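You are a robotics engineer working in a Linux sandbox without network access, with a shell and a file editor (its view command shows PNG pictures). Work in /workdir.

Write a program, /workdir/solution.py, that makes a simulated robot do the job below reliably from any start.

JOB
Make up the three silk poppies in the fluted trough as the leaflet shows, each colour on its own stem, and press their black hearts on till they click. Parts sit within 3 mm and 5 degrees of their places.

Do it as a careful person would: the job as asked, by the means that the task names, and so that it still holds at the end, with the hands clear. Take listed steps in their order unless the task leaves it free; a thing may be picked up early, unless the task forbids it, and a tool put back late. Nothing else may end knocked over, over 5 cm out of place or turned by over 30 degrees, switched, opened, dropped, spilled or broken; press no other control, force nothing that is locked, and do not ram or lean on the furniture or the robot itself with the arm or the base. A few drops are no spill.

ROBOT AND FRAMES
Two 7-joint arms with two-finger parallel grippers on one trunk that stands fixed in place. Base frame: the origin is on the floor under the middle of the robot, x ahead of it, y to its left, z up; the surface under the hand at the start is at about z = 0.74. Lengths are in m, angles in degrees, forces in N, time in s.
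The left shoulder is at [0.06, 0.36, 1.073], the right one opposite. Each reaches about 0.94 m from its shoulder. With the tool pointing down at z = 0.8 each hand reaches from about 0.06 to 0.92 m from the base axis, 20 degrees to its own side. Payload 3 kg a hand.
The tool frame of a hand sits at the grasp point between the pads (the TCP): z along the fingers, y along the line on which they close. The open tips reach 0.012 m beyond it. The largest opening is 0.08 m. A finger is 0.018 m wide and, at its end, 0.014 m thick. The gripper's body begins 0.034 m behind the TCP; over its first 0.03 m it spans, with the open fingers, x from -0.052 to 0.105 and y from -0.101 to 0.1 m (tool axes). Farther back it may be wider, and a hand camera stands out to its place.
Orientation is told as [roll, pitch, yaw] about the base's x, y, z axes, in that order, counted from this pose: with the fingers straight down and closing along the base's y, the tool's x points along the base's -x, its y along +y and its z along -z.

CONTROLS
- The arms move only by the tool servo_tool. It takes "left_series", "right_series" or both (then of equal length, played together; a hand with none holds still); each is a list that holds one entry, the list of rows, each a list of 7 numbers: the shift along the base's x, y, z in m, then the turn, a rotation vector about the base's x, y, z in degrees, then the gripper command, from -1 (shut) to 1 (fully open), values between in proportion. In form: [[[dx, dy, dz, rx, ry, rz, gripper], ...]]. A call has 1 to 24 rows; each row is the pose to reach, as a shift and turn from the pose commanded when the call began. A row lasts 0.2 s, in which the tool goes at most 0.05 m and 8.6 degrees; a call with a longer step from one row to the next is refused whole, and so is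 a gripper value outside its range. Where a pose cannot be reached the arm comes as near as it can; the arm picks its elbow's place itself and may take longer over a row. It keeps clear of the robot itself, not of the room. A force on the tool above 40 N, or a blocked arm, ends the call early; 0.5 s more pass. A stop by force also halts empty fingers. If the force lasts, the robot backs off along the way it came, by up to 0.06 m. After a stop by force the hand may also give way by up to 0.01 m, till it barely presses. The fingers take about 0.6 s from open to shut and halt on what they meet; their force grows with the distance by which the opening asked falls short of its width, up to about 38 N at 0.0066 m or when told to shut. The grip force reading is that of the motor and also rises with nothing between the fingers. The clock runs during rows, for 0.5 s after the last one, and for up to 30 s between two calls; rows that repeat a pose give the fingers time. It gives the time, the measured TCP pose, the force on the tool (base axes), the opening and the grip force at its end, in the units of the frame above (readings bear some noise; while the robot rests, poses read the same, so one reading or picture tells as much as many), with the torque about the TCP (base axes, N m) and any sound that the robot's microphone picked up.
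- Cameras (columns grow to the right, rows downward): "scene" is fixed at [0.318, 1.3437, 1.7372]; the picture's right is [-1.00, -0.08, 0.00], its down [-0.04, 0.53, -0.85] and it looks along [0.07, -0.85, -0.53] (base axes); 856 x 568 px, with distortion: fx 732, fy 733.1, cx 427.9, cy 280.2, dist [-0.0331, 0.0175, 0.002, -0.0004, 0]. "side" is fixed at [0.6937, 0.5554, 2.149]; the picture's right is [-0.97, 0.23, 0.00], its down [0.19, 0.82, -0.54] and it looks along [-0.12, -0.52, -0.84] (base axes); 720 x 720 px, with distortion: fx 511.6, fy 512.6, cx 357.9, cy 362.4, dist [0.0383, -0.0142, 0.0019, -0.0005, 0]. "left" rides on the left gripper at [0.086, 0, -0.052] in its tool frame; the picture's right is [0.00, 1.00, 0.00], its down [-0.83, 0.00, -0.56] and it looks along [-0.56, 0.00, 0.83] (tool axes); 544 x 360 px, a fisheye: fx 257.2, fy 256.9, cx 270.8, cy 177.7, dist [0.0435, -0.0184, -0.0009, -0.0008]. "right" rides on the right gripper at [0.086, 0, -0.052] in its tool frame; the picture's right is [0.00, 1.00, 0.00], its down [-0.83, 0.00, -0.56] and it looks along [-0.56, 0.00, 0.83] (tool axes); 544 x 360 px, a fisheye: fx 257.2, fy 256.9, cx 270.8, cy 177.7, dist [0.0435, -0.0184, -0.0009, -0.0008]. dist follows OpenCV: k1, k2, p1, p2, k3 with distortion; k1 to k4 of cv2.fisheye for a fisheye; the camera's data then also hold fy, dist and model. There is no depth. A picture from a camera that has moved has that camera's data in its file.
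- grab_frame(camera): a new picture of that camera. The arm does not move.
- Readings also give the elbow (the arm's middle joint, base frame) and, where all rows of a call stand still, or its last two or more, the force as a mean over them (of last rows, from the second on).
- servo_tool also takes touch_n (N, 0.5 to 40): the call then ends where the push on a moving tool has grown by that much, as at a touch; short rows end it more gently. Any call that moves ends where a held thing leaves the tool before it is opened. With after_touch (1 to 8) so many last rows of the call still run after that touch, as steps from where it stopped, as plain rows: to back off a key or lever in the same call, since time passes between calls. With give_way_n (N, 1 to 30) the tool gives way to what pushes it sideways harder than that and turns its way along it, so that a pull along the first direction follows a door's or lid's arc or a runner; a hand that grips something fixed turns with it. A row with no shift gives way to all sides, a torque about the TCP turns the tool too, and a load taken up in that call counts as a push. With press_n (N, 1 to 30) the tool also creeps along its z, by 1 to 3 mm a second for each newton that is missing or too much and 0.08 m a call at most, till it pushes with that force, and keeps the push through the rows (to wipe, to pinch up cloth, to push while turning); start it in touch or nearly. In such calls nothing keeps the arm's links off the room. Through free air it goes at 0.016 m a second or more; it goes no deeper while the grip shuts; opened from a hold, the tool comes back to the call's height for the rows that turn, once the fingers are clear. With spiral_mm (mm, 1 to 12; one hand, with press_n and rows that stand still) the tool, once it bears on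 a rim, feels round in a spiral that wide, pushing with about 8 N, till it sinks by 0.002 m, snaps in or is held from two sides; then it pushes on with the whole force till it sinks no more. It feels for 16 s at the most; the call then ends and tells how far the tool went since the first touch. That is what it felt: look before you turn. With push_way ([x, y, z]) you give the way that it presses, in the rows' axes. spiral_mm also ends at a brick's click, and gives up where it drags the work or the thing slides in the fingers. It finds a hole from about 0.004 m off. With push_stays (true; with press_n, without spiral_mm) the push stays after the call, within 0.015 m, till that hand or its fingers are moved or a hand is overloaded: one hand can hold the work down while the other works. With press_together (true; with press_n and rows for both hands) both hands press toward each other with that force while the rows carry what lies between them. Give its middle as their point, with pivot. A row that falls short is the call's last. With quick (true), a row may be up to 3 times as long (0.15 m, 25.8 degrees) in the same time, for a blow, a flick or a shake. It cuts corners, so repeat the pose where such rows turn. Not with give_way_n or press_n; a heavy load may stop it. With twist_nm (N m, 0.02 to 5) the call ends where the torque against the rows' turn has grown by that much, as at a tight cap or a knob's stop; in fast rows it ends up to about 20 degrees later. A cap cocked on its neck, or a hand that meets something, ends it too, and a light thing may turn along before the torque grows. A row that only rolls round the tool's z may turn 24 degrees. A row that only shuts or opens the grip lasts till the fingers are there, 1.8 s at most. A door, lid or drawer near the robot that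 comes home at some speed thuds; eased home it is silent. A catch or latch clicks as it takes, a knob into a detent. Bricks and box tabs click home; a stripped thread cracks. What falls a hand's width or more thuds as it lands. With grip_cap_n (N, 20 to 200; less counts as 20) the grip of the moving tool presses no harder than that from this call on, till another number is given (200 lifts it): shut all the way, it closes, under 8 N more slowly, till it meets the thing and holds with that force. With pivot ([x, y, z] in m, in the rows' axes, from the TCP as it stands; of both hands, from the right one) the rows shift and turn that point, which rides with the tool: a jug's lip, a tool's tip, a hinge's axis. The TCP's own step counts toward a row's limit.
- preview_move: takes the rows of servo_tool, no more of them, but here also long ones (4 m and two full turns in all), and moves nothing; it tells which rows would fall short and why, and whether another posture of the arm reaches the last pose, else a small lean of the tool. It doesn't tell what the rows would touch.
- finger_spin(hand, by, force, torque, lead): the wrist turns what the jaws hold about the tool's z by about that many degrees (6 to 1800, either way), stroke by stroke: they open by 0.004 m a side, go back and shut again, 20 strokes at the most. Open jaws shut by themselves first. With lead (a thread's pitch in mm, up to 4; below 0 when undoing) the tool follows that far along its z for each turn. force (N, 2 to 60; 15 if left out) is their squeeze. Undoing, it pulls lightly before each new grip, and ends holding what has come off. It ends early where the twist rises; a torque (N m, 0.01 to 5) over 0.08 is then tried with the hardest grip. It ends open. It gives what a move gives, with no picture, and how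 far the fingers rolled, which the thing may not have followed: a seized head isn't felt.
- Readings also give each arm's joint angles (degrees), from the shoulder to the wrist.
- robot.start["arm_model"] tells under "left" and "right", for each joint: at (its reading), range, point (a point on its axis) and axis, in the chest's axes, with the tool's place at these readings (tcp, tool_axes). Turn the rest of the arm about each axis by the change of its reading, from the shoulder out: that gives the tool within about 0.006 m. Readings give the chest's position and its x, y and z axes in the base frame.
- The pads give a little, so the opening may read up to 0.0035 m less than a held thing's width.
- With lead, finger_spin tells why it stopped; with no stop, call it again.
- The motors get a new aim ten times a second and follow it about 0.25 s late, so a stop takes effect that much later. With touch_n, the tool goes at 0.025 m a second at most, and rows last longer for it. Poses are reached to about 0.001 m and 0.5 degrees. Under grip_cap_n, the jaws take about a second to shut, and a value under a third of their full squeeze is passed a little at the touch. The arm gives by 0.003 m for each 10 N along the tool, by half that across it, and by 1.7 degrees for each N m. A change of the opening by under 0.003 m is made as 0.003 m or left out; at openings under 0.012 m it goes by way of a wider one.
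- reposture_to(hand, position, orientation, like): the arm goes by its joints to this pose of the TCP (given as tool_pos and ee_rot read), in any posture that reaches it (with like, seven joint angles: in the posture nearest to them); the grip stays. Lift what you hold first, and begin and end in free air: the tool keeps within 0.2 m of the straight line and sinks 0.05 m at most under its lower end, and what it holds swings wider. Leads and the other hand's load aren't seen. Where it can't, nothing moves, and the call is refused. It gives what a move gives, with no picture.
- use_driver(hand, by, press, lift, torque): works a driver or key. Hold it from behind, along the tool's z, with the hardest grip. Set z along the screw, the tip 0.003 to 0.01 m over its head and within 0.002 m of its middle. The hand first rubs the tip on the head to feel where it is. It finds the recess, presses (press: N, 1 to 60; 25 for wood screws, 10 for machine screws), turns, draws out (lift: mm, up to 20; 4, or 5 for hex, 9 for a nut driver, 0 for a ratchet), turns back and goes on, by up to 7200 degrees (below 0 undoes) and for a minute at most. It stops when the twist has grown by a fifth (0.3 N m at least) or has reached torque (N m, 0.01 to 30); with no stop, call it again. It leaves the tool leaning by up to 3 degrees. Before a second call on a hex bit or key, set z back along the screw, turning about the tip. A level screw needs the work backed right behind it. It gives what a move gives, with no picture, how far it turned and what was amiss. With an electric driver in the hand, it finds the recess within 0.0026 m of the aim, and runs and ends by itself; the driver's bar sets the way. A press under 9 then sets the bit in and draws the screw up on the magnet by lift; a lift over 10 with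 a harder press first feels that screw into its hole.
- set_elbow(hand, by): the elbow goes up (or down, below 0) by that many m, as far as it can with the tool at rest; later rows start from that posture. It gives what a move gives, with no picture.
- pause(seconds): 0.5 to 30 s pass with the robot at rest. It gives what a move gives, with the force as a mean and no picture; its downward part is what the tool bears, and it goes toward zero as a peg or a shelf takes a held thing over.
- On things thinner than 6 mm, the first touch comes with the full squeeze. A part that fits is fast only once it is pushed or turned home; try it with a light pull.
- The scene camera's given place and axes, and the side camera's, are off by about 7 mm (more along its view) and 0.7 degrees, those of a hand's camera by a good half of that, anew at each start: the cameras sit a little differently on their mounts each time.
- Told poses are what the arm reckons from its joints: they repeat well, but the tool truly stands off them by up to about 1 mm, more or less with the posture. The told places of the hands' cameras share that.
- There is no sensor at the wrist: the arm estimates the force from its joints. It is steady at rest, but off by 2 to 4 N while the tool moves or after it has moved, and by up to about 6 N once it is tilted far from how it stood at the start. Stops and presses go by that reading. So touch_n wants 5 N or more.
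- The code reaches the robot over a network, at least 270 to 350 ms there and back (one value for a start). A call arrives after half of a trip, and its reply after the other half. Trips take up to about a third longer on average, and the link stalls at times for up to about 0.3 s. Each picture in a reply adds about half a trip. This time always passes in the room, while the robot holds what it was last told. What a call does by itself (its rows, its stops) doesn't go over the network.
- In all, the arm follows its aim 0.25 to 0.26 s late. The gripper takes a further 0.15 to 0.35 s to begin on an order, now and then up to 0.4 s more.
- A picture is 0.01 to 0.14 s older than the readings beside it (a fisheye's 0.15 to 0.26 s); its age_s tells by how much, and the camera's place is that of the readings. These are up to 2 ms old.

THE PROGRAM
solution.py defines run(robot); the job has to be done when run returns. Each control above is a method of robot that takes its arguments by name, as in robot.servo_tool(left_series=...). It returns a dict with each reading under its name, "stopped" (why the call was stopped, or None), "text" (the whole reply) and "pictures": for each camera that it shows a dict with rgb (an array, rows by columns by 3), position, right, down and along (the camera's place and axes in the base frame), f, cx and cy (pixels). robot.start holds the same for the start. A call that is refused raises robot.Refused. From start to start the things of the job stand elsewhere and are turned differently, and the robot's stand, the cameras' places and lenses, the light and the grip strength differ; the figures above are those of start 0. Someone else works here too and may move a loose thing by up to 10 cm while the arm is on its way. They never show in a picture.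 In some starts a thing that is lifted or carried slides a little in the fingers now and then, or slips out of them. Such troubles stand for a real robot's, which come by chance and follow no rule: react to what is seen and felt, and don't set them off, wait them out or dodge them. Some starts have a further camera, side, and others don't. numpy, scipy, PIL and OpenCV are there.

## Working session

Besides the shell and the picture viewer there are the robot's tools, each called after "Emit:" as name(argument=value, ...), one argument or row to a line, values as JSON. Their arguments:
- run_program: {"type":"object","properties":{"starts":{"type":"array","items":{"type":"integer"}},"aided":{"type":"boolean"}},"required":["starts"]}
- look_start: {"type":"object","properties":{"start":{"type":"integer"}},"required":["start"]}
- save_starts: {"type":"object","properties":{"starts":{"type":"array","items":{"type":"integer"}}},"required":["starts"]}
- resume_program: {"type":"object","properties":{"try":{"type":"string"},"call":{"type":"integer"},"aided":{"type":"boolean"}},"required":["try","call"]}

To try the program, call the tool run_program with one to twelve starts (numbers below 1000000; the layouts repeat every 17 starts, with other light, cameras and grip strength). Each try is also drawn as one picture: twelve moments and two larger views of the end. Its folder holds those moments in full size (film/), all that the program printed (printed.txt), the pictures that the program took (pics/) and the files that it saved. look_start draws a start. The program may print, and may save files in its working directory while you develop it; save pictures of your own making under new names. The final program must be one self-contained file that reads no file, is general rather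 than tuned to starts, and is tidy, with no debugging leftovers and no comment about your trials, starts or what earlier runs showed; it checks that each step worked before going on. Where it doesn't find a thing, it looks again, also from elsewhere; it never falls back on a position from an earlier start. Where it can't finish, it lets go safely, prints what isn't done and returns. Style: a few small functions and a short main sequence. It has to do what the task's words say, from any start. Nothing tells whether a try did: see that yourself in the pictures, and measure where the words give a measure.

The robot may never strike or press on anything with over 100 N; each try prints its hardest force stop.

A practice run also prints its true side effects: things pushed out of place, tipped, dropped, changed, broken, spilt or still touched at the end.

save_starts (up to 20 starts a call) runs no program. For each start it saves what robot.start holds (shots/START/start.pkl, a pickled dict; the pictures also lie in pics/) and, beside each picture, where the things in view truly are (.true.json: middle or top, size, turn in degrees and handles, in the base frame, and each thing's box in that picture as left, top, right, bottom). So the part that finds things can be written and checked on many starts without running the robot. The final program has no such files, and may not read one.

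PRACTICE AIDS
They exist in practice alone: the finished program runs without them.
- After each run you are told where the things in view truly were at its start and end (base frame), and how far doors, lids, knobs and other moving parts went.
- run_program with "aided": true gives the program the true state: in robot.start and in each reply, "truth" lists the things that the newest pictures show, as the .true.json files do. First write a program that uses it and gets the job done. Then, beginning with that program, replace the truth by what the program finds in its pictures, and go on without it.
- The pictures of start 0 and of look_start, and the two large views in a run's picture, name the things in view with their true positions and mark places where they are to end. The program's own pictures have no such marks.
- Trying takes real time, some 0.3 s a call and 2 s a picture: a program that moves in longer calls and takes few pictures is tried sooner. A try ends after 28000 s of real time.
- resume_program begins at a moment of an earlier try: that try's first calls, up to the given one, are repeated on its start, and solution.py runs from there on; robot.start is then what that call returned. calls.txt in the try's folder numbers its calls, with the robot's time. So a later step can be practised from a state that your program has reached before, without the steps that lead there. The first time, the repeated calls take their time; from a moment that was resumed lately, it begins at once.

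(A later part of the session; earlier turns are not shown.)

```bash
cd /workdir && ls && wc -l src/* clean.py && cat mk.sh
```

```text
__pycache__
ba.py
bak
base.py
cat.py
clean.py
dbg.py
dev.py
e1.py
e2.py
e3.py
e4.py
e5.py
ev.py
foamcases.pkl
geo.py
ik.py
lay.py
leaflets.pkl
lg.sh
lib0.py
load.py
mk.sh
mkres.py
mont.py
mounts.pkl
o1.txt
o2.txt
petal.pkl
petal2.pkl
pics
runs
shapefit.py
shots
shw.py
sil.py
simplan.py
solution.py
src
st.py
start0
sub.py
sv.py
t.py
t1.py
t10.py
t11.py
t12.py
t13.py
t14.py
t15.py
t16.py
t17.py
t18.py
t19.py
t2.py
t20.py
t21.py
t22.py
t23.py
t24.py
t25.py
t26.py
t27.py
t28.py
t29.py
t3.py
t30.py
t31.py
t4.py
t5.py
t6.py
t7.py
t8.py
t9.py
t_exp.py
tr.py
v
vf.py
x1.py
x2.py
x3.py
x4.py
x5.py
x6.py
x7.py
xr.py
    82 src/a_geometry.py
   135 src/b_shapes.py
   156 src/c_camera.py
   125 src/d_survey.py
   146 src/e_arm.py
   225 src/f_bench.py
   225 src/g_plan.py
   395 src/h_work.py
   135 src/j_job.py
  1624 clean.py
  3248 total
#!/bin/sh
cd /workdir; cat src/[a-y]_*.py > clean.py
if [ "$1" = final ]; then cp clean.py solution.py; else cat clean.py dev.py $1 > solution.py; fi
python3 -m py_compile solution.py && wc -l clean.py
```

```bash
cd /workdir && cat src/a_geometry* src/b_shapes* src/c_camera*
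```

```text
"""Makes up three silk poppies in the trough, as the leaflet shows.

Everything is found with the hand cameras, by laying models of the parts over their outlines in the pictures.
A part and the pin that it goes on are each measured from the same two places relative to the hand, so that
the errors of the camera cancel. Poses are 4 x 4 matrices; a thing's z runs up its axis from its foot.
"""
import copy
import itertools

import cv2
import numpy as np
from scipy import ndimage
from scipy.spatial import cKDTree
from scipy.spatial.distance import cdist
from scipy.spatial.transform import Rotation

TABLE = 0.74
UP = np.array([0.0, 0.0, 1.0])


class Trouble(Exception):
    """A step did not work out."""


# ---------------------------------------------------------------- geometry

def unit(vectors):
    return vectors / np.maximum(np.linalg.norm(vectors, axis=-1, keepdims=True), 1e-12)


def wrap(angle, period=360):
    return (angle + period / 2) % period - period / 2


def best_of(choices):
    """Of these tuples, the one with the highest first entry."""
    return max(choices, key=lambda choice: choice[0])


def frame(position=(0, 0, 0), yaw=0, pitch=0):
    pose = np.eye(4)
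    pose[:3, :3] = Rotation.from_euler("yz", [pitch, yaw], degrees=True).as_matrix()
    pose[:3, 3] = position
    return pose


def tool_frame(position, heading, tilt):
    """The hand faces `heading` and leans back by `tilt`, which lowers its camera."""
    return frame(position, heading, 180 - tilt)


def heading_of(tool):
    return np.degrees(np.arctan2(-tool[0, 1], tool[1, 1]))


def tilt_of(tool):
    return np.degrees(np.arctan2(-tool[2, 0], -tool[2, 2]))


def yaw_of(pose):
    return np.degrees(np.arctan2(pose[1, 0] - pose[0, 1], pose[0, 0] + pose[1, 1]))


def place(pose, points):
    return np.asarray(points) @ pose[:3, :3].T + pose[:3, 3]


def shifted(pose, shift):
    moved = pose.copy()
    moved[:3, 3] += shift
    return moved


def turned(pose, rotation, about):
    """The pose turned by a rotation vector (degrees) about a point."""
    turn = np.eye(4)
    turn[:3, :3] = Rotation.from_rotvec(rotation, degrees=True).as_matrix()
    return shifted(turn @ shifted(pose, -about), about)


def turn_between(start, end):
    return Rotation.from_matrix(end[:3, :3] @ start[:3, :3].T).as_rotvec(degrees=True)


# ---------------------------------------------------------------- the parts (sizes in mm)

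RIM = np.array([102, 107, 105, 99, 92, 89, 81, 86, 91, 93, 99, 105, 106, 102, 99, 99, 100, 95, 78, 78,
                89, 100, 105, 104, 100, 100, 105, 105, 98, 86, 76, 83, 97, 100, 99, 99, 104, 107, 106, 101,
                92, 85, 77, 85, 91, 96, 99, 105, 106, 103, 99, 99, 99, 94, 79, 84, 95, 100, 98, 98, 102]) / 100


def sweep(radii, heights):
    angles = np.linspace(0, 2 * np.pi, radii.shape[1])
    return np.stack([radii * np.cos(angles), radii * np.sin(angles), heights], -1)


def lathe(*profile, sides=24):
    return sweep(*np.array(profile, float).T[..., None].repeat(sides + 1, -1))


def petals(radii, heights):
    """Five petals: a bowl through four points of its profile, cut off along the wavy rim."""
    out = np.linspace(0, 1, 7)[:, None] * RIM
    return sweep(*(np.polyval(np.polyfit(np.linspace(0, 1, 4), values, 3), out) for values in (radii, heights)))


def blade(side):
    out, across = np.meshgrid((1 - np.cos(np.linspace(0, np.pi, 15))) / 2, [-1, 0, 1])
    return np.stack([side * (6 + 29.7 * out), 15.6 * across * np.sqrt(out - out ** 2), 5.1 + 10.6 * out + 1 - 2 * across ** 2], -1)


def rod(length, collar):
    steps = [(3.36, 0, collar - 8), (6.15, collar, collar), (3.36, collar + 2, length - 27), (1.9, length - 27, length - 3)]
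    profile = [(radius, z) for radius, low, high in steps for z in np.linspace(low, high, 1 + int(high - low) // 6)]
    return lathe((0, 0), *profile, (1.45, length), (0, length), sides=12)


def tip(length):
    """The last of a stem, counted from its top."""
    return lathe((0, -length), *((1.9, z) for z in np.linspace(-length, -3, 5)), (1.45, 0), (0, 0), sides=12)


def slab(low, high, step=6):
    """A box, as a stack of rings round its z."""
    xs, ys, zs = (np.linspace(a, b, 2 + int(b - a) // step) for a, b in zip(low, high))
    ring = [(x, ys[0]) for x in xs] + [(xs[-1], y) for y in ys] + [(x, ys[-1]) for x in xs[::-1]] + [(xs[0], y) for y in ys[::-1]]
    lid = np.array([(x, ys.mean()) for x, _ in ring])
    return np.array([np.insert(np.array(rim), 2, z, 1) for rim, z in [(lid, zs[0]), *((ring, z) for z in zs), (lid, zs[-1])]])


class Shape:
    """A mesh. `hold` is the height at which it is gripped, `width` its width there, and `spin` the turn that
    makes it look the same again (0 if it is round). One that has tipped about its y by `fall` degrees is `righted`,
    wholly or in part, by a `turn` back."""

    def __init__(self, *grids, hold=0, width=0, spin=0, fall=0):
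        self.grids, self.hold, self.width, self.spin, self.fall = grids, hold / 1000, width / 1000, spin, fall
        self.turn, self.righted = 0, None
        self.points = np.concatenate([grid.reshape(-1, 3) for grid in grids]) / 1000
        self.height, self.middle = self.points[:, 2].max(), (self.points.min(0) + self.points.max(0)) / 2
        self.sparse = self.points[np.unique(np.rint(self.points / 0.005), axis=0, return_index=True)[1]]
        quads, first = [], 0
        for grid in grids:
            index = first + np.arange(grid.size // 3).reshape(grid.shape[:2])
            quads.append(np.stack([index[:-1, :-1], index[:-1, 1:], index[1:, 1:], index[1:, :-1]], -1).reshape(-1, 4))
            first += index.size
        self.quads = np.concatenate(quads)


SHAPES = {
    "short stem": Shape(rod(136, 63.5), hold=98, width=6),
    "medium stem": Shape(rod(166, 74.5), hold=128, width=6),
    "long stem": Shape(rod(196, 86), hold=158, width=6),
    "leaves": Shape(lathe((0, 0), (7.3, 0), (7.3, 14), (0, 14)), blade(1), blade(-1), hold=13, width=14, spin=180),
    "calyx": Shape(lathe((0, 0), (7.2, 0), (9.25, 3), (9.5, 9), (0, 9)), hold=6, width=17),
    "ring": Shape(lathe((0, 0), (7.8, 0), (7.8, 5), (0, 5)), petals((7.07, 17.59, 24.26, 28.78), (1.38, 7.52, 10.55, 14.72)),
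                  hold=10, width=55.5, spin=72),
    "cup": Shape(lathe((0, 0), (7.8, 0), (7.8, 4), (0, 4)), petals((6.11, 15.44, 18.55, 19.86), (2.2, 10.2, 16.1, 22.1)),
                 hold=16.5, width=36, spin=72),
    "heart": Shape(lathe((0, 0), (7.1, 0), (7.1, 17.5), (7.8, 19), (7.3, 20.5), (4, 22.3), (0, 23)), hold=20, width=14),
    "tip for leaves": Shape(tip(27), lathe((0, -55), *((3.36, z) for z in np.linspace(-55, -27, 6)), (0, -27))),
    "tip for ring": Shape(tip(18), lathe((0, -27), (7.2, -27), (9.25, -24), (9.5, -18), (0, -18))),
    "tip for cup": Shape(tip(13)),
    "tip for heart": Shape(tip(9)),
    "foot": Shape(lathe((0, 0), (2.4, 0), *((3.36, z) for z in np.linspace(1.2, 8, 3)), (0, 8))),
    "crown": Shape(lathe((0, 18), (7.5, 18), (7.8, 19), (7.3, 20.5), (4, 22.3), (0, 23))),
    "foam": Shape(slab((-118, -28, 53.5), (118, 28, 53.5)), hold=52, spin=180),
    "eyelet": Shape(lathe((0, 0), (7.4, 0))),
    "trough": Shape(slab((-124, -34, 0), (124, 34, 54)), hold=44, width=68),
    "rack": Shape(slab((-78, -18, 0), (78, 18, 30))),
    "leaflet": Shape(place(frame(pitch=31), slab((0, -214, 0), (1, 214, 310), step=9))),
    "disc": Shape(place(frame((0, 0, 40), pitch=-59), lathe((0, 0), (21, 0))), hold=40, width=42),
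    "pads": Shape(slab((-9, 40, -4.85), (7.8, 49.6, 10.5)), slab((-9, -49.6, -4.85), (7.8, -40, 10.5))),
}
SHAPES["tip for calyx"] = SHAPES["tip for leaves"]


def fallen(kind, fall, turn, hold, width):
    """A part as it lies on the table when it has tipped over by `fall` degrees, to be gripped `hold` mm up its axis."""
    def tipped(angle, least):
        grids = [place(frame(pitch=angle) @ frame(yaw=90 * (kind == "leaves")), grid - hold * UP) for grid in SHAPES[kind].grids]
        height = max(least, *(-grid[..., 2].min() for grid in grids))
        spin = 360 if angle % 180 else SHAPES[kind].spin
        return Shape(*(grid + height * UP for grid in grids), hold=height, width=width, spin=spin, fall=angle)
    shape = tipped(fall, 0)
    shape.turn, shape.righted = turn, tipped(fall - turn, 18)
    return shape


FALLEN = {kind: [fallen(kind, fall, turn, hold, width) for fall, turn in falls] for kind, hold, width, *falls in [
    ("short stem", 95, 6, (90, 90)), ("medium stem", 125, 6, (90, 90)), ("long stem", 155, 6, (90, 90)),
    ("leaves", 15.7, 70, (90, 80), (156, 70)), ("calyx", 6, 18, (92, 80), (180, 85)), ("ring", 14, 55.5, (180, 90)),
    ("cup", 19, 37, (46, 46), (180, 90)), ("heart", 14, 14, (90, 82))]}


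class Thing:
    """`upset` is set while it isn't sure that the thing stands upright."""

    def __init__(self, kind, colour, pose=None, shape=None):
        self.kind, self.colour, self.pose, self.shape, self.upset = kind, colour, pose, shape or SHAPES[kind], False

    def __str__(self):
        return f"{self.colour} {self.kind}"

    def points(self):
        return place(self.pose, self.shape.sparse)

    def is_stem(self, lying):
        return "stem" in self.kind and bool(self.shape.fall) == lying

    def lies_on_trough(self):
        return self.is_stem(lying=True) and self.pose is not None and self.pose[2, 3] > TABLE + 0.04

    def covers(self, points, margin):
        """Whether any of these points comes this near to the ground that the thing stands over."""
        off = np.abs(place(np.linalg.inv(self.pose), points) - self.shape.middle) - np.ptp(self.shape.sparse, axis=0) / 2
        return bool((np.linalg.norm(np.maximum(off[..., :2], 0), axis=-1) <= margin).any())


# ---------------------------------------------------------------- pictures

SWELL = 0.4
CAMERA_AT = np.array([0.0863, 0.0, -0.052])
CAMERA_AXES = np.array([[0, 1, 0], [-0.827, 0, -0.5622], [-0.5622, 0, 0.827]])


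def ramp(values, low, high):
    return np.clip((values - low) / (high - low), 0, 1)


class View:
    """A hand camera's picture. `mount` is the camera's offset from its told place, `white` the table's colour."""

    def __init__(self, picture, gap, mount, white):
        self.picture, self.gap, self.white = picture, gap, white
        self.rgb = picture["rgb"].astype(np.float32)
        told = np.array([picture["right"], picture["down"], picture["along"]], float)
        self.tool = np.eye(4)
        self.tool[:3, :3] = Rotation.from_matrix(told.T @ CAMERA_AXES).as_matrix()
        self.tool[:3, 3] = picture["position"] - self.tool[:3, :3] @ CAMERA_AT
        self.camera = np.eye(4)
        self.camera[:3, :3] = CAMERA_AXES.T
        self.camera[:3, 3] = CAMERA_AT
        self.camera = self.tool @ mount @ self.camera
        self.tints = {}
        rows, columns = np.indices(self.rgb.shape[:2])
        self.clear = (np.hypot(columns - picture["cx"], rows - picture["cy"]) < 272).astype(np.uint8)
        self.clear[:3] = self.clear[-3:] = self.clear[:, :3] = self.clear[:, -3:] = 0

    def seen_from(self, pose):
        """The same view, with coordinates counted in the frame `pose`."""
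        view = copy.copy(self)
        view.camera = np.linalg.inv(pose) @ self.camera
        return view

    def without(self, *clouds):
        """The same view, blind where the convex hulls of these points cover it."""
        view = copy.copy(self)
        view.clear = self.clear.copy()
        for points in clouds:
            cv2.fillConvexPoly(view.clear, cv2.convexHull(np.rint(self.project(points)).astype(np.int32)), 0)
        return view

    def project(self, points):
        lens, local = self.picture, (points - self.camera[:3, 3]) @ self.camera[:3, :3]
        radius = np.hypot(local[..., 0], local[..., 1]) + 1e-12
        angle = np.arctan2(radius, local[..., 2])
        bent = angle * np.polyval([*lens["dist"][::-1], 1], np.minimum(angle, 1.25) ** 2)
        return local[..., :2] * (bent / radius)[..., None] * [lens["f"], lens["fy"]] + [lens["cx"], lens["cy"]]

    def sample(self, image, pixels, method=cv2.INTER_LINEAR):
        grid = pixels.reshape(-1, pixels.shape[-2], 2).astype(np.float32)
        return cv2.remap(image, grid, None, method).reshape(pixels.shape[:-1] + image.shape[2:])

    def sees(self, pixels):
        return self.sample(self.clear, pixels, cv2.INTER_NEAREST)

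    def tint(self, colour):
        """How much each pixel looks like this colour (0 to 1), whatever the shade that it lies in."""
        if not self.tints:
            shade = np.log((cv2.GaussianBlur(self.rgb, (0, 0), 0.9) + 4) / (self.white + 4)).astype(np.float32)
            red, blue, light = shade[..., 0] - shade[..., 1], shade[..., 2] - shade[..., 1], shade.mean(-1)
            green = ramp(-red - 0.35 * blue, 0.03, 0.15) * ramp(blue, 0.15, 0.05)
            self.tints.update(
                red=ramp(red, 0.25, 0.5), blue=ramp(blue - red, 0.08, 0.3), green=green,
                cream=ramp(red - blue, 0.17, 0.33) * ramp(red + 0.55 * blue, 0.08, 0.03) * ramp(red, -0.06, 0.02),
                yellow=ramp(-blue, 0.35, 0.65), white=ramp(light, -1.15, -0.8) * (1 - green), dark=ramp(light, -0.3, -1.8),
                black=np.maximum(ramp(light, -0.8, -1.4), ramp(-blue, 0.25, 0.5)))
            self.tints["gold"] = ramp(-blue, 0.3, 0.5) * ramp(np.abs(red + 0.02), 0.22, 0.12)
            self.tints["not red"] = ramp(red + 0.5 * blue, 0.3, -0.15)
            self.tints["deep green"] = green * ramp(-red - blue, 0.55, 0.75).clip(0.4)
        return self.tints[colour]


def outline(view, shape, pose, fine=4):
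    """The model's outline in the picture: its pixels, their outward normals and the model's points there."""
    pixels = view.project(place(pose, shape.points))
    corner = np.floor(pixels.min(0)) - 2
    canvas = np.zeros(((pixels.max(0) - corner + 3) * fine).astype(int)[::-1], np.uint8)
    for quad in np.rint((pixels - corner) * fine * 16).astype(np.int32)[shape.quads]:
        cv2.fillConvexPoly(canvas, quad, 1, cv2.LINE_8, 4)
    loops = [loop[:, 0] / fine + corner for loop in cv2.findContours(canvas, cv2.RETR_EXTERNAL, cv2.CHAIN_APPROX_NONE)[0]]
    along = np.concatenate([unit(ndimage.gaussian_filter1d(loop, fine, 0, 1, mode="wrap"))[::6] for loop in loops])
    contour = np.concatenate([ndimage.gaussian_filter1d(loop, fine / 2, 0, mode="wrap")[::6] for loop in loops])
    return contour, along[:, ::-1] * [-1, 1], shape.points[cKDTree(pixels).query(contour)[1]]


def edges(view, colour, pixels, normals, reach):
    """How far along each normal the thing's colour ends in the picture, and how sure that is."""
    steps = np.arange(-reach - 2, reach + 2.1, 0.25)
    lines = np.array([pixels[:, None] + steps[:, None] * normals[:, None] + side * normals[:, None, ::-1] * [-1, 1]
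                      for side in (-1, 0, 1)])
    profile = view.sample(view.rgb, lines, cv2.INTER_CUBIC).mean(0)
    slope = 4 * np.linalg.norm(ndimage.gaussian_filter1d(profile, 2.5, 1, 1, mode="nearest"), axis=2)
    tint = view.sample(view.tint(colour), lines).mean(0)
    ends = np.maximum(tint[:, :-16] - tint[:, 16:], 0) * view.sees(lines).min(0)[:, 8:-8]
    before, here, after = slope[:, 7:-9], slope[:, 8:-8], slope[:, 9:-7]
    sure = (here >= before) * (here >= after) * ramp(here, 1, 7) * ramp(ends, 0, 0.5)
    best = np.arange(len(pixels)), np.argmax(sure * np.sqrt(here) * np.exp(-0.5 * (steps[8:-8] / reach) ** 2), 1)
    bend = np.minimum(before[best] - 2 * here[best] + after[best], -1e-6)
    return steps[8:-8][best[1]] + 0.125 * (before[best] - after[best]) / bend * (sure[best] > 0), sure[best]


def fit(views, thing, pose, spread, reaches=(6, 3, 2, 1.5)):
    """Moves the thing's model from `pose` onto its edges; returns the pose and the share of the outline that fits.

    `spread` tells how far it may be off: along x, y, z (mm) and about them (degrees). A seventh unknown takes up
    how much blur makes the thing look thicker or thinner."""
    scale = np.array(spread) * [1e-3, 1e-3, 1e-3, 1, 1, 1]
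    middle = place(pose, UP * thing.shape.hold)

    def moved(change):
        return shifted(turned(pose, (change * scale)[3:], middle), (change * scale)[:3])

    change = np.zeros(6)
    for reach in reaches:
        now, nudged, rows = moved(change), [moved(change + nudge) for nudge in 1e-3 * np.eye(6)], []
        for view in views:
            pixels, normals, points = outline(view, thing.shape, now)
            motion = np.array([view.project(place(other, points)) for other in nudged]) - view.project(place(now, points))
            rows.append(np.c_[1e3 * (motion * normals).sum(2).T, np.full(len(pixels), SWELL),
                              *edges(view, thing.colour, pixels, normals, reach), view.sees(pixels)])
        rows = np.concatenate(rows)
        slopes, offsets, sure, seen = rows[:, :7], *rows[:, 7:].T
        weights = sure
        for _ in range(8):
            step = np.linalg.solve(slopes.T @ (slopes * weights[:, None]) + np.eye(7), slopes.T @ (weights * offsets) - [*change, 0])
            misses = offsets - slopes @ step
            weights = sure / (1 + (misses / (0.3 * reach)) ** 2)
        change += step[:6]
    return moved(change), np.sum((np.abs(misses) < 0.8) & (sure > 0.2)) / max(seen.sum(), 20)


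def grid(radius, step, depth=0):
    across, down = (np.arange(-(size // step), size // step + 1) * step / 1000 for size in (radius, depth))
    return np.stack(np.meshgrid(across, across, down), -1).reshape(-1, 3)


def search(views, thing, poses, shifts):
    """Of these poses and shifts, the one at which the thing's colour best ends at its outline, and how well."""
    found = []
    for pose in poses:
        total, seen = np.zeros((2, len(shifts)))
        for view in views:
            pixels, normals, points = outline(view, thing.shape, pose, fine=2)
            points = place(pose, points)
            pixels = pixels + view.project(points + shifts[:, None]) - view.project(points)
            inner, outer, tint = pixels - 1.3 * normals, pixels + 2.5 * normals, view.tint(thing.colour)
            visible = view.sees(inner) * view.sees(outer)
            total += ((view.sample(tint, inner) - view.sample(tint, outer)) * visible).sum(1)
            seen += np.maximum(visible.sum(1), len(points) / 3)
        found.append((shifted(pose, shifts[np.argmax(total / seen)]), np.max(total / seen)))
    return max(found, key=lambda pair: pair[1])
```

```bash
cd /workdir && cat src/d_survey* src/e_arm*
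```

```text
# ---------------------------------------------------------------- finding things

BENCH = np.stack(np.meshgrid(np.arange(0.54, 1.13, 0.002), np.arange(-0.56, 0.54, 0.002), [TABLE]), -1)[:, :, 0]
FINGER = np.array([[(-9, 0, -2), (9, 14, 12)], [(-10, 0, -12), (10, 17, 0)], [(-11, 0, -36), (11, 28, -12)]]) / 1000


def finger_boxes(gap):
    """Each finger's tip and root as (low, high) corners in the tool's frame."""
    finger = FINGER + (0, gap / 2, 0)
    return np.concatenate([finger, np.sort(finger * (1, -1, 1), 1)])


def corners(box):
    return np.array(list(itertools.product(*np.transpose(box))))


def without_hand(view):
    palm = [[[0, y, -0.05], [0.024, y + 0.02, -0.034]] for y in np.arange(-0.1, 0.09, 0.02)]
    return view.without(*(place(view.tool, corners(box)) for box in [*finger_boxes(view.gap), *palm]))


def table_colour(views):
    pixels = np.concatenate([view.sample(view.rgb, at)[view.sees(at) > 0] for view in views
                             for at in [view.project(BENCH[::4, ::4])]])
    return np.median(pixels[pixels.sum(1) > np.percentile(pixels.sum(1), 60)], 0)


def camera_mount(views):
    """How the camera sits off its told place, from where the open finger pads show."""
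    views, pads = [view.seen_from(view.tool) for view in views], Thing("pads", "dark")
    pose, _ = search(views[:1], pads, [np.eye(4)], grid(16, 2, 18))
    pose, _ = search(views, pads, [pose], grid(3, 0.75, 3))
    return np.linalg.inv(fit(views, pads, pose, (3, 3, 3, 0.3, 0.3, 0.3), (3, 2, 1.5))[0])


def spots(views, colour, heights, size, count):
    """The places on the bench over which, at these heights, the colour gathers in a patch of about this size."""
    total, seen = np.zeros((2, *BENCH.shape[:2]))
    for view, height in itertools.product(views, heights):
        pixels = view.project(BENCH + UP * height)
        total += view.sample(view.tint(colour), pixels) * view.sees(pixels)
        seen += view.sees(pixels)
    heat, blur = total / np.maximum(seen, len(heights)), size / 0.008
    heat = ndimage.gaussian_filter(heat, blur) - ndimage.gaussian_filter(heat, 3 * blur)
    peaks = (heat == ndimage.maximum_filter(heat, int(4 * blur) + 3)) & (heat > 0.06)
    return BENCH[peaks][np.argsort(-heat[peaks])[:count]]


def nearest_views(views, point, count):
    """The views that show the point best."""
    def worth(view):
        around = view.project(point + grid(20, 10))
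        return view.sees(around).mean() / np.linalg.norm(view.camera[:3, 3] - point)
    return sorted(views, key=worth, reverse=True)[:count]


def spins(pose, period, step):
    return [pose @ frame(yaw=yaw) for yaw in np.arange(0, period or 1, step)]


def ends_at_top(views, stem, pose):
    """How clearly the green ends where this stem's top would be (0 to 1)."""
    def green(low, high):
        pixels = [view.project(place(pose, np.linspace(low, high, 6)[:, None] * UP)) for view in views]
        return sum((view.sample(cv2.dilate(view.tint("green"), None), at) * view.sees(at)).sum()
                   for view, at in zip(views, pixels)) / max(sum(view.sees(at).sum() for view, at in zip(views, pixels)), 1)
    return green(stem.shape.height - 0.018, stem.shape.height - 0.006) - green(stem.shape.height + 0.008, stem.shape.height + 0.02)


def crowned(views, heart, pose):
    """How clearly the yellow top of this heart shows in the best of the views (0 to 1)."""
    crown = place(pose, heart.shape.grids[0][-3:].reshape(-1, 3) / 1000)
    return max(np.sort(view.sample(view.tint("gold"), view.project(crown)))[-25:].mean() for view in views)


def seeds(views, thing):
    """The places at which a thing like this one may be."""
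    shape = thing.shape
    if thing.kind == "foam":
        return spots(views, "green", [shape.height], 0.2, 2)
    if thing.is_stem(lying=False):
        return spots(views, "green", np.arange(0.04, 0.135, 0.01), 0.006, 6) + UP * 0.004
    colours = ("gold", "black") if thing.kind == "heart" else (thing.colour,)
    return np.concatenate([spots(views, colour, [shape.middle[2]], min(SHAPES[thing.kind].width, shape.width), 14) for colour in colours])


def likeness(views, thing, pose):
    """How well the thing shows at this pose (0 to 1): by its outline and, where that says too little, by its top."""
    score = search(views, thing, [pose], grid(0, 1))[1]
    if thing.kind == "heart":
        return 0.7 * score + 0.3 * crowned(views, thing, pose)
    return (score + ends_at_top(views, thing, pose)) / 2 if thing.is_stem(lying=False) else score


def either_way(thing, pose):
    """A thing that lies on its side looks much the same the other way round."""
    return [pose, turned(pose, 180 * pose[:3, 2], place(pose, thing.shape.middle))] if thing.shape.spin == 360 else [pose]


def lay_over(views, thing, seed):
    """The pose in which the thing, standing or lying about the seed, best matches the views, as (likeness, share, pose).
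    A stem may lie with any part of it at the seed, and with one end up on something."""
    shape, is_stem = thing.shape, "stem" in thing.kind
    step, shifts = (3, grid(39, 3)) if thing.kind == "foam" else (3, grid(6, 1.5)) if is_stem else (12, grid(10, 2))
    pose, _ = search(views, thing, [pose @ frame(-shape.middle * (1, 1, 0)) for pose in spins(frame(seed), shape.spin, step)], shifts)
    spread = (3, 3, 1, 2, 2, 0) if thing.is_stem(lying=False) else (3, 3, 5, 3, 3, 3) if is_stem else (3, 3, 1, 0, 0, 8)
    for _ in range(2 * thing.is_stem(lying=True)):
        pose, _ = fit(views, thing, pose, spread, (6, 3, 2))
        pose, _ = search(views, thing, [pose], np.outer(np.arange(-0.11, 0.11, 0.002), pose[:3, 0]))
    fits = [fit(views, thing, pose, spread, (3, 2, 1.5)) for pose in either_way(thing, pose)]
    return max(((likeness(views, thing, pose), share, pose) for pose, share in fits), key=lambda result: result[0] + result[1])


def sightings(views, thing):
    """Where things like this one are in the views, as (score, thing)."""
    for seed in seeds(views, thing):
        score, _, pose = lay_over(nearest_views(views, seed + UP * thing.shape.hold, len(views) // 2 + 1), thing, seed)
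        yield score, Thing(thing.kind, thing.colour, pose, thing.shape)


def attitudes(thing):
    """The thing in each of the ways in which it can come to rest."""
    return [Thing(thing.kind, thing.colour, thing.pose, shape) for shape in (SHAPES[thing.kind], *FALLEN[thing.kind])]


# ---------------------------------------------------------------- the arms

HAND = np.array([[(-0.024, -0.104, -0.05), (0.024, 0.104, -0.034)], [(-0.033, -0.104, -0.115), (0.033, 0.104, -0.05)],
                 [(-0.053, -0.017, -0.082), (-0.03, 0.017, -0.043)], [(0.03, -0.016, -0.096), (0.08, 0.016, -0.063)],
                 [(0.074, -0.016, -0.082), (0.096, 0.016, -0.047)], [(0.09, -0.016, -0.082), (0.112, 0.016, -0.058)],
                 [(-0.05, -0.05, -0.29), (0.05, 0.05, -0.105)]])
HAND_CORNERS = np.concatenate([corners(box) for box in HAND])
FOREARM = np.array([(back, side * out, radius) for side in (1, -1) for back, out, radius in
                    ((0, 0, 0.06), (0, 0.08, 0.055), (0.08, 0.07, 0.045), (0.15, 0.04, 0.055), (0.22, 0, 0.06))])
OPEN, REACH = 0.08, 0.716


class Arm:
    """`pose` is where the tool was last sent, `held` what it holds and `grip` that thing's pose in the tool's frame.
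    `sag` is how much too high the camera sees the held thing, `doubt` is set when the grip has proved no good,
    and `snaps` counts the clicks heard."""

    def __init__(self, robot, side):
        self.robot, self.side, self.reply = robot, side, robot.start
        self.sign = 1 if side == "left" else -1
        self.shoulder = np.add(robot.start["chest position"], (0.06, 0.36 * self.sign, 0))
        self.pose, self.gap, self.held, self.grip = self.measured(), OPEN, None, None
        self.mount, self.white, self.sag, self.doubt, self.snaps = np.eye(4), None, 0, False, 0

    def read(self, name):
        return np.array(self.reply[f"{self.side}_{name}"])

    def measured(self):
        pose = frame(self.read("tool_pos"), pitch=180)
        return turned(pose, Rotation.from_euler("xyz", self.read("ee_rot"), degrees=True).as_rotvec(degrees=True), pose[:3, 3])

    def heading(self, tool):
        """The hand's heading, counted the way round that this arm's last joint can turn."""
        return wrap(heading_of(tool) + 55 * self.sign) - 55 * self.sign

    def path(self, stops, step):
        """The poses on straight lines from here through these stops."""
        poses = []
        for start, end in zip((self.pose, *stops), stops):
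            headings, shift = (self.heading(start), self.heading(end)), (end - start)[:3, 3]
            first, last = (frame(yaw=-heading) @ shifted(pose, -pose[:3, 3]) for heading, pose in zip(headings, (start, end)))
            turn = turn_between(first, last)
            count = int(max(np.linalg.norm(shift) / step, np.hypot(np.ptp(headings), np.linalg.norm(turn)) / 7)) + 1
            poses += [frame(start[:3, 3] + share * shift, np.interp(share, (0, 1), headings)) @ turned(first, turn * share, np.zeros(3))
                      for share in np.arange(1, count + 1) / count]
        return poses

    def go(self, *stops, gap=None, step=0.035, **options):
        """Goes through these poses in straight lines; with none, only works the fingers."""
        self.gap = self.gap if gap is None else min(gap, OPEN)
        poses = self.path(stops, step) or [self.pose] * 2
        for first in range(0, len(poses), 22):
            rows = [[*(pose - self.pose)[:3, 3].tolist(), *turn_between(self.pose, pose).tolist(), float(2 * self.gap / OPEN - 1)]
                    for pose in poses[first:first + 22]]
            self.reply = self.robot.servo_tool(**{f"{self.side}_series": [rows]}, **options)
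            self.pose, self.snaps = poses[first + len(rows) - 1], self.snaps + ("snap" in self.reply["text"])
            if self.reply["stopped"]:
                self.pose = self.measured()
                if "touch_n" not in options or "left the tool" in self.reply["stopped"]:
                    raise Trouble(f"the {self.side} arm stopped: {self.reply['stopped']}")
                return

    def arrive(self, *stops, **options):
        """Goes through free air, and checks that the hand got there with what it holds."""
        self.go(*stops, **options)
        if np.linalg.norm((self.measured() - self.pose)[:3, 3]) > 0.006:
            self.pose = self.measured()
            raise Trouble(f"the {self.side} arm fell short")
        if self.held and not self.grips(self.held):
            raise Trouble(f"the {self.held} has left the fingers")

    def raise_elbow(self):
        """Left to itself the elbow sinks to one side, move by move; at full stretch it may even snap through."""
        joints = self.read("joint angles").tolist()
        if joints[3] < 20:
            self.reply = self.robot.reposture_to(hand=self.side, position=self.read("tool_pos").tolist(),
                                                 orientation=self.read("ee_rot").tolist(), like=[*joints[:3], 90, *joints[4:]])
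            self.pose = self.measured()
        sideways = unit(np.cross(UP, self.wrist(self.pose) - self.shoulder))
        if abs((self.read("elbow") - self.shoulder) @ sideways) > 0.06:
            self.reply = self.robot.set_elbow(hand=self.side, by=0.3)

    def squeeze(self, thing, force):
        self.go(gap=0, grip_cap_n=force)
        if abs(self.read("finger_gap") - thing.shape.width) > 0.005:
            raise Trouble(f"the fingers did not close on the {thing}")

    def grips(self, thing):
        return self.read("finger_gap") > max(0.0025, thing.shape.width / 3)

    def lag(self):
        """How far the tool stays above where it was sent."""
        return self.read("tool_pos")[2] - self.pose[2, 3]

    def look(self):
        picture = self.robot.grab_frame(camera=self.side)["pictures"][self.side]
        view = View(picture, self.read("finger_gap"), self.mount, self.white)
        self.pose = view.tool
        return without_hand(view)

    def calibrate(self, views):
        """Learns the camera's colours and true place from its first views, and returns them corrected."""
        self.white = table_colour(views)
        self.mount = camera_mount([View(view.picture, OPEN, self.mount, self.white) for view in views])
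        return [without_hand(View(view.picture, OPEN, self.mount, self.white)) for view in views]

    def wrist(self, tool):
        """The middle of the wrist joint, which stands off the tool's axis toward the shoulder."""
        on_axis = tool[:3, 3] - 0.207 * tool[:3, 2]
        inward = self.shoulder - on_axis
        return on_axis + 0.088 * unit(inward - (inward @ tool[:3, 2]) * tool[:3, 2])

    def twist(self, tool):
        """About where the last joint stands."""
        inward = self.shoulder - tool[:3, 3]
        level = self.heading(tool) - np.degrees(np.arctan2(-inward[1], -inward[0]))
        return self.sign * (level + wrap(np.degrees(np.arctan2(inward @ tool[:3, 1], inward @ tool[:3, 0])) - level))

    def outward(self, tool):
        """The wrist lets the hand lie low only if the fingers point somewhat to the arm's own side; this is how much more they do."""
        return self.sign * unit(np.cross(UP, tool[:3, 3] - self.shoulder)) @ tool[:3, 2] - 0.16

    def slack(self, tool):
        """How much farther the arm could stretch at this pose; negative where it doesn't get there."""
        if not -200 < self.twist(tool) < 110 or self.sign * tool[1, 3] < -0.24 or (tilt_of(tool) < -61 and self.outward(tool) < 0):
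            return -1.0
        return REACH - np.linalg.norm(self.wrist(tool) - self.shoulder)

    def within(self, tool):
        """The pose, drawn in toward the shoulder as far as it takes to reach it."""
        inward = self.shoulder - self.wrist(tool)
        return shifted(tool, unit(inward * [1, 1, 0]) * np.clip(1.2 * (np.linalg.norm(inward) + 0.005 - REACH), 0, 0.15))

    def clearance(self, tool, gap, points):
        """How far hand, camera and forearm keep from the table and from these points."""
        wrist = self.wrist(tool)
        back = unit(self.shoulder + 0.1 * UP - wrist)
        balls = wrist + FOREARM[:, :2] @ np.array([back, unit(np.cross(tool[:3, 2], back))])
        low, high = np.concatenate([HAND, finger_boxes(gap)]).transpose(1, 2, 0)[..., None]
        local = tool[:3, :3].T @ points.T - (tool[:3, 3] @ tool[:3, :3])[:, None]
        local = local[:, None, (np.abs(local[0] - 0.03) < 0.115) & (np.abs(local[1]) < 0.135) & (local[2] < 0.04)]
        from_hand = np.sqrt((np.maximum(np.maximum(low - local, local - high), 0) ** 2).sum(0).min(initial=1))
        from_forearm = (cdist(balls, points[points[:, 2] > wrist[2] - 0.1]).min(1, initial=1) - FOREARM[:, 2]).min()
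        return min(from_hand, from_forearm, 2 * (place(tool, HAND_CORNERS)[:, 2].min() - TABLE))
```

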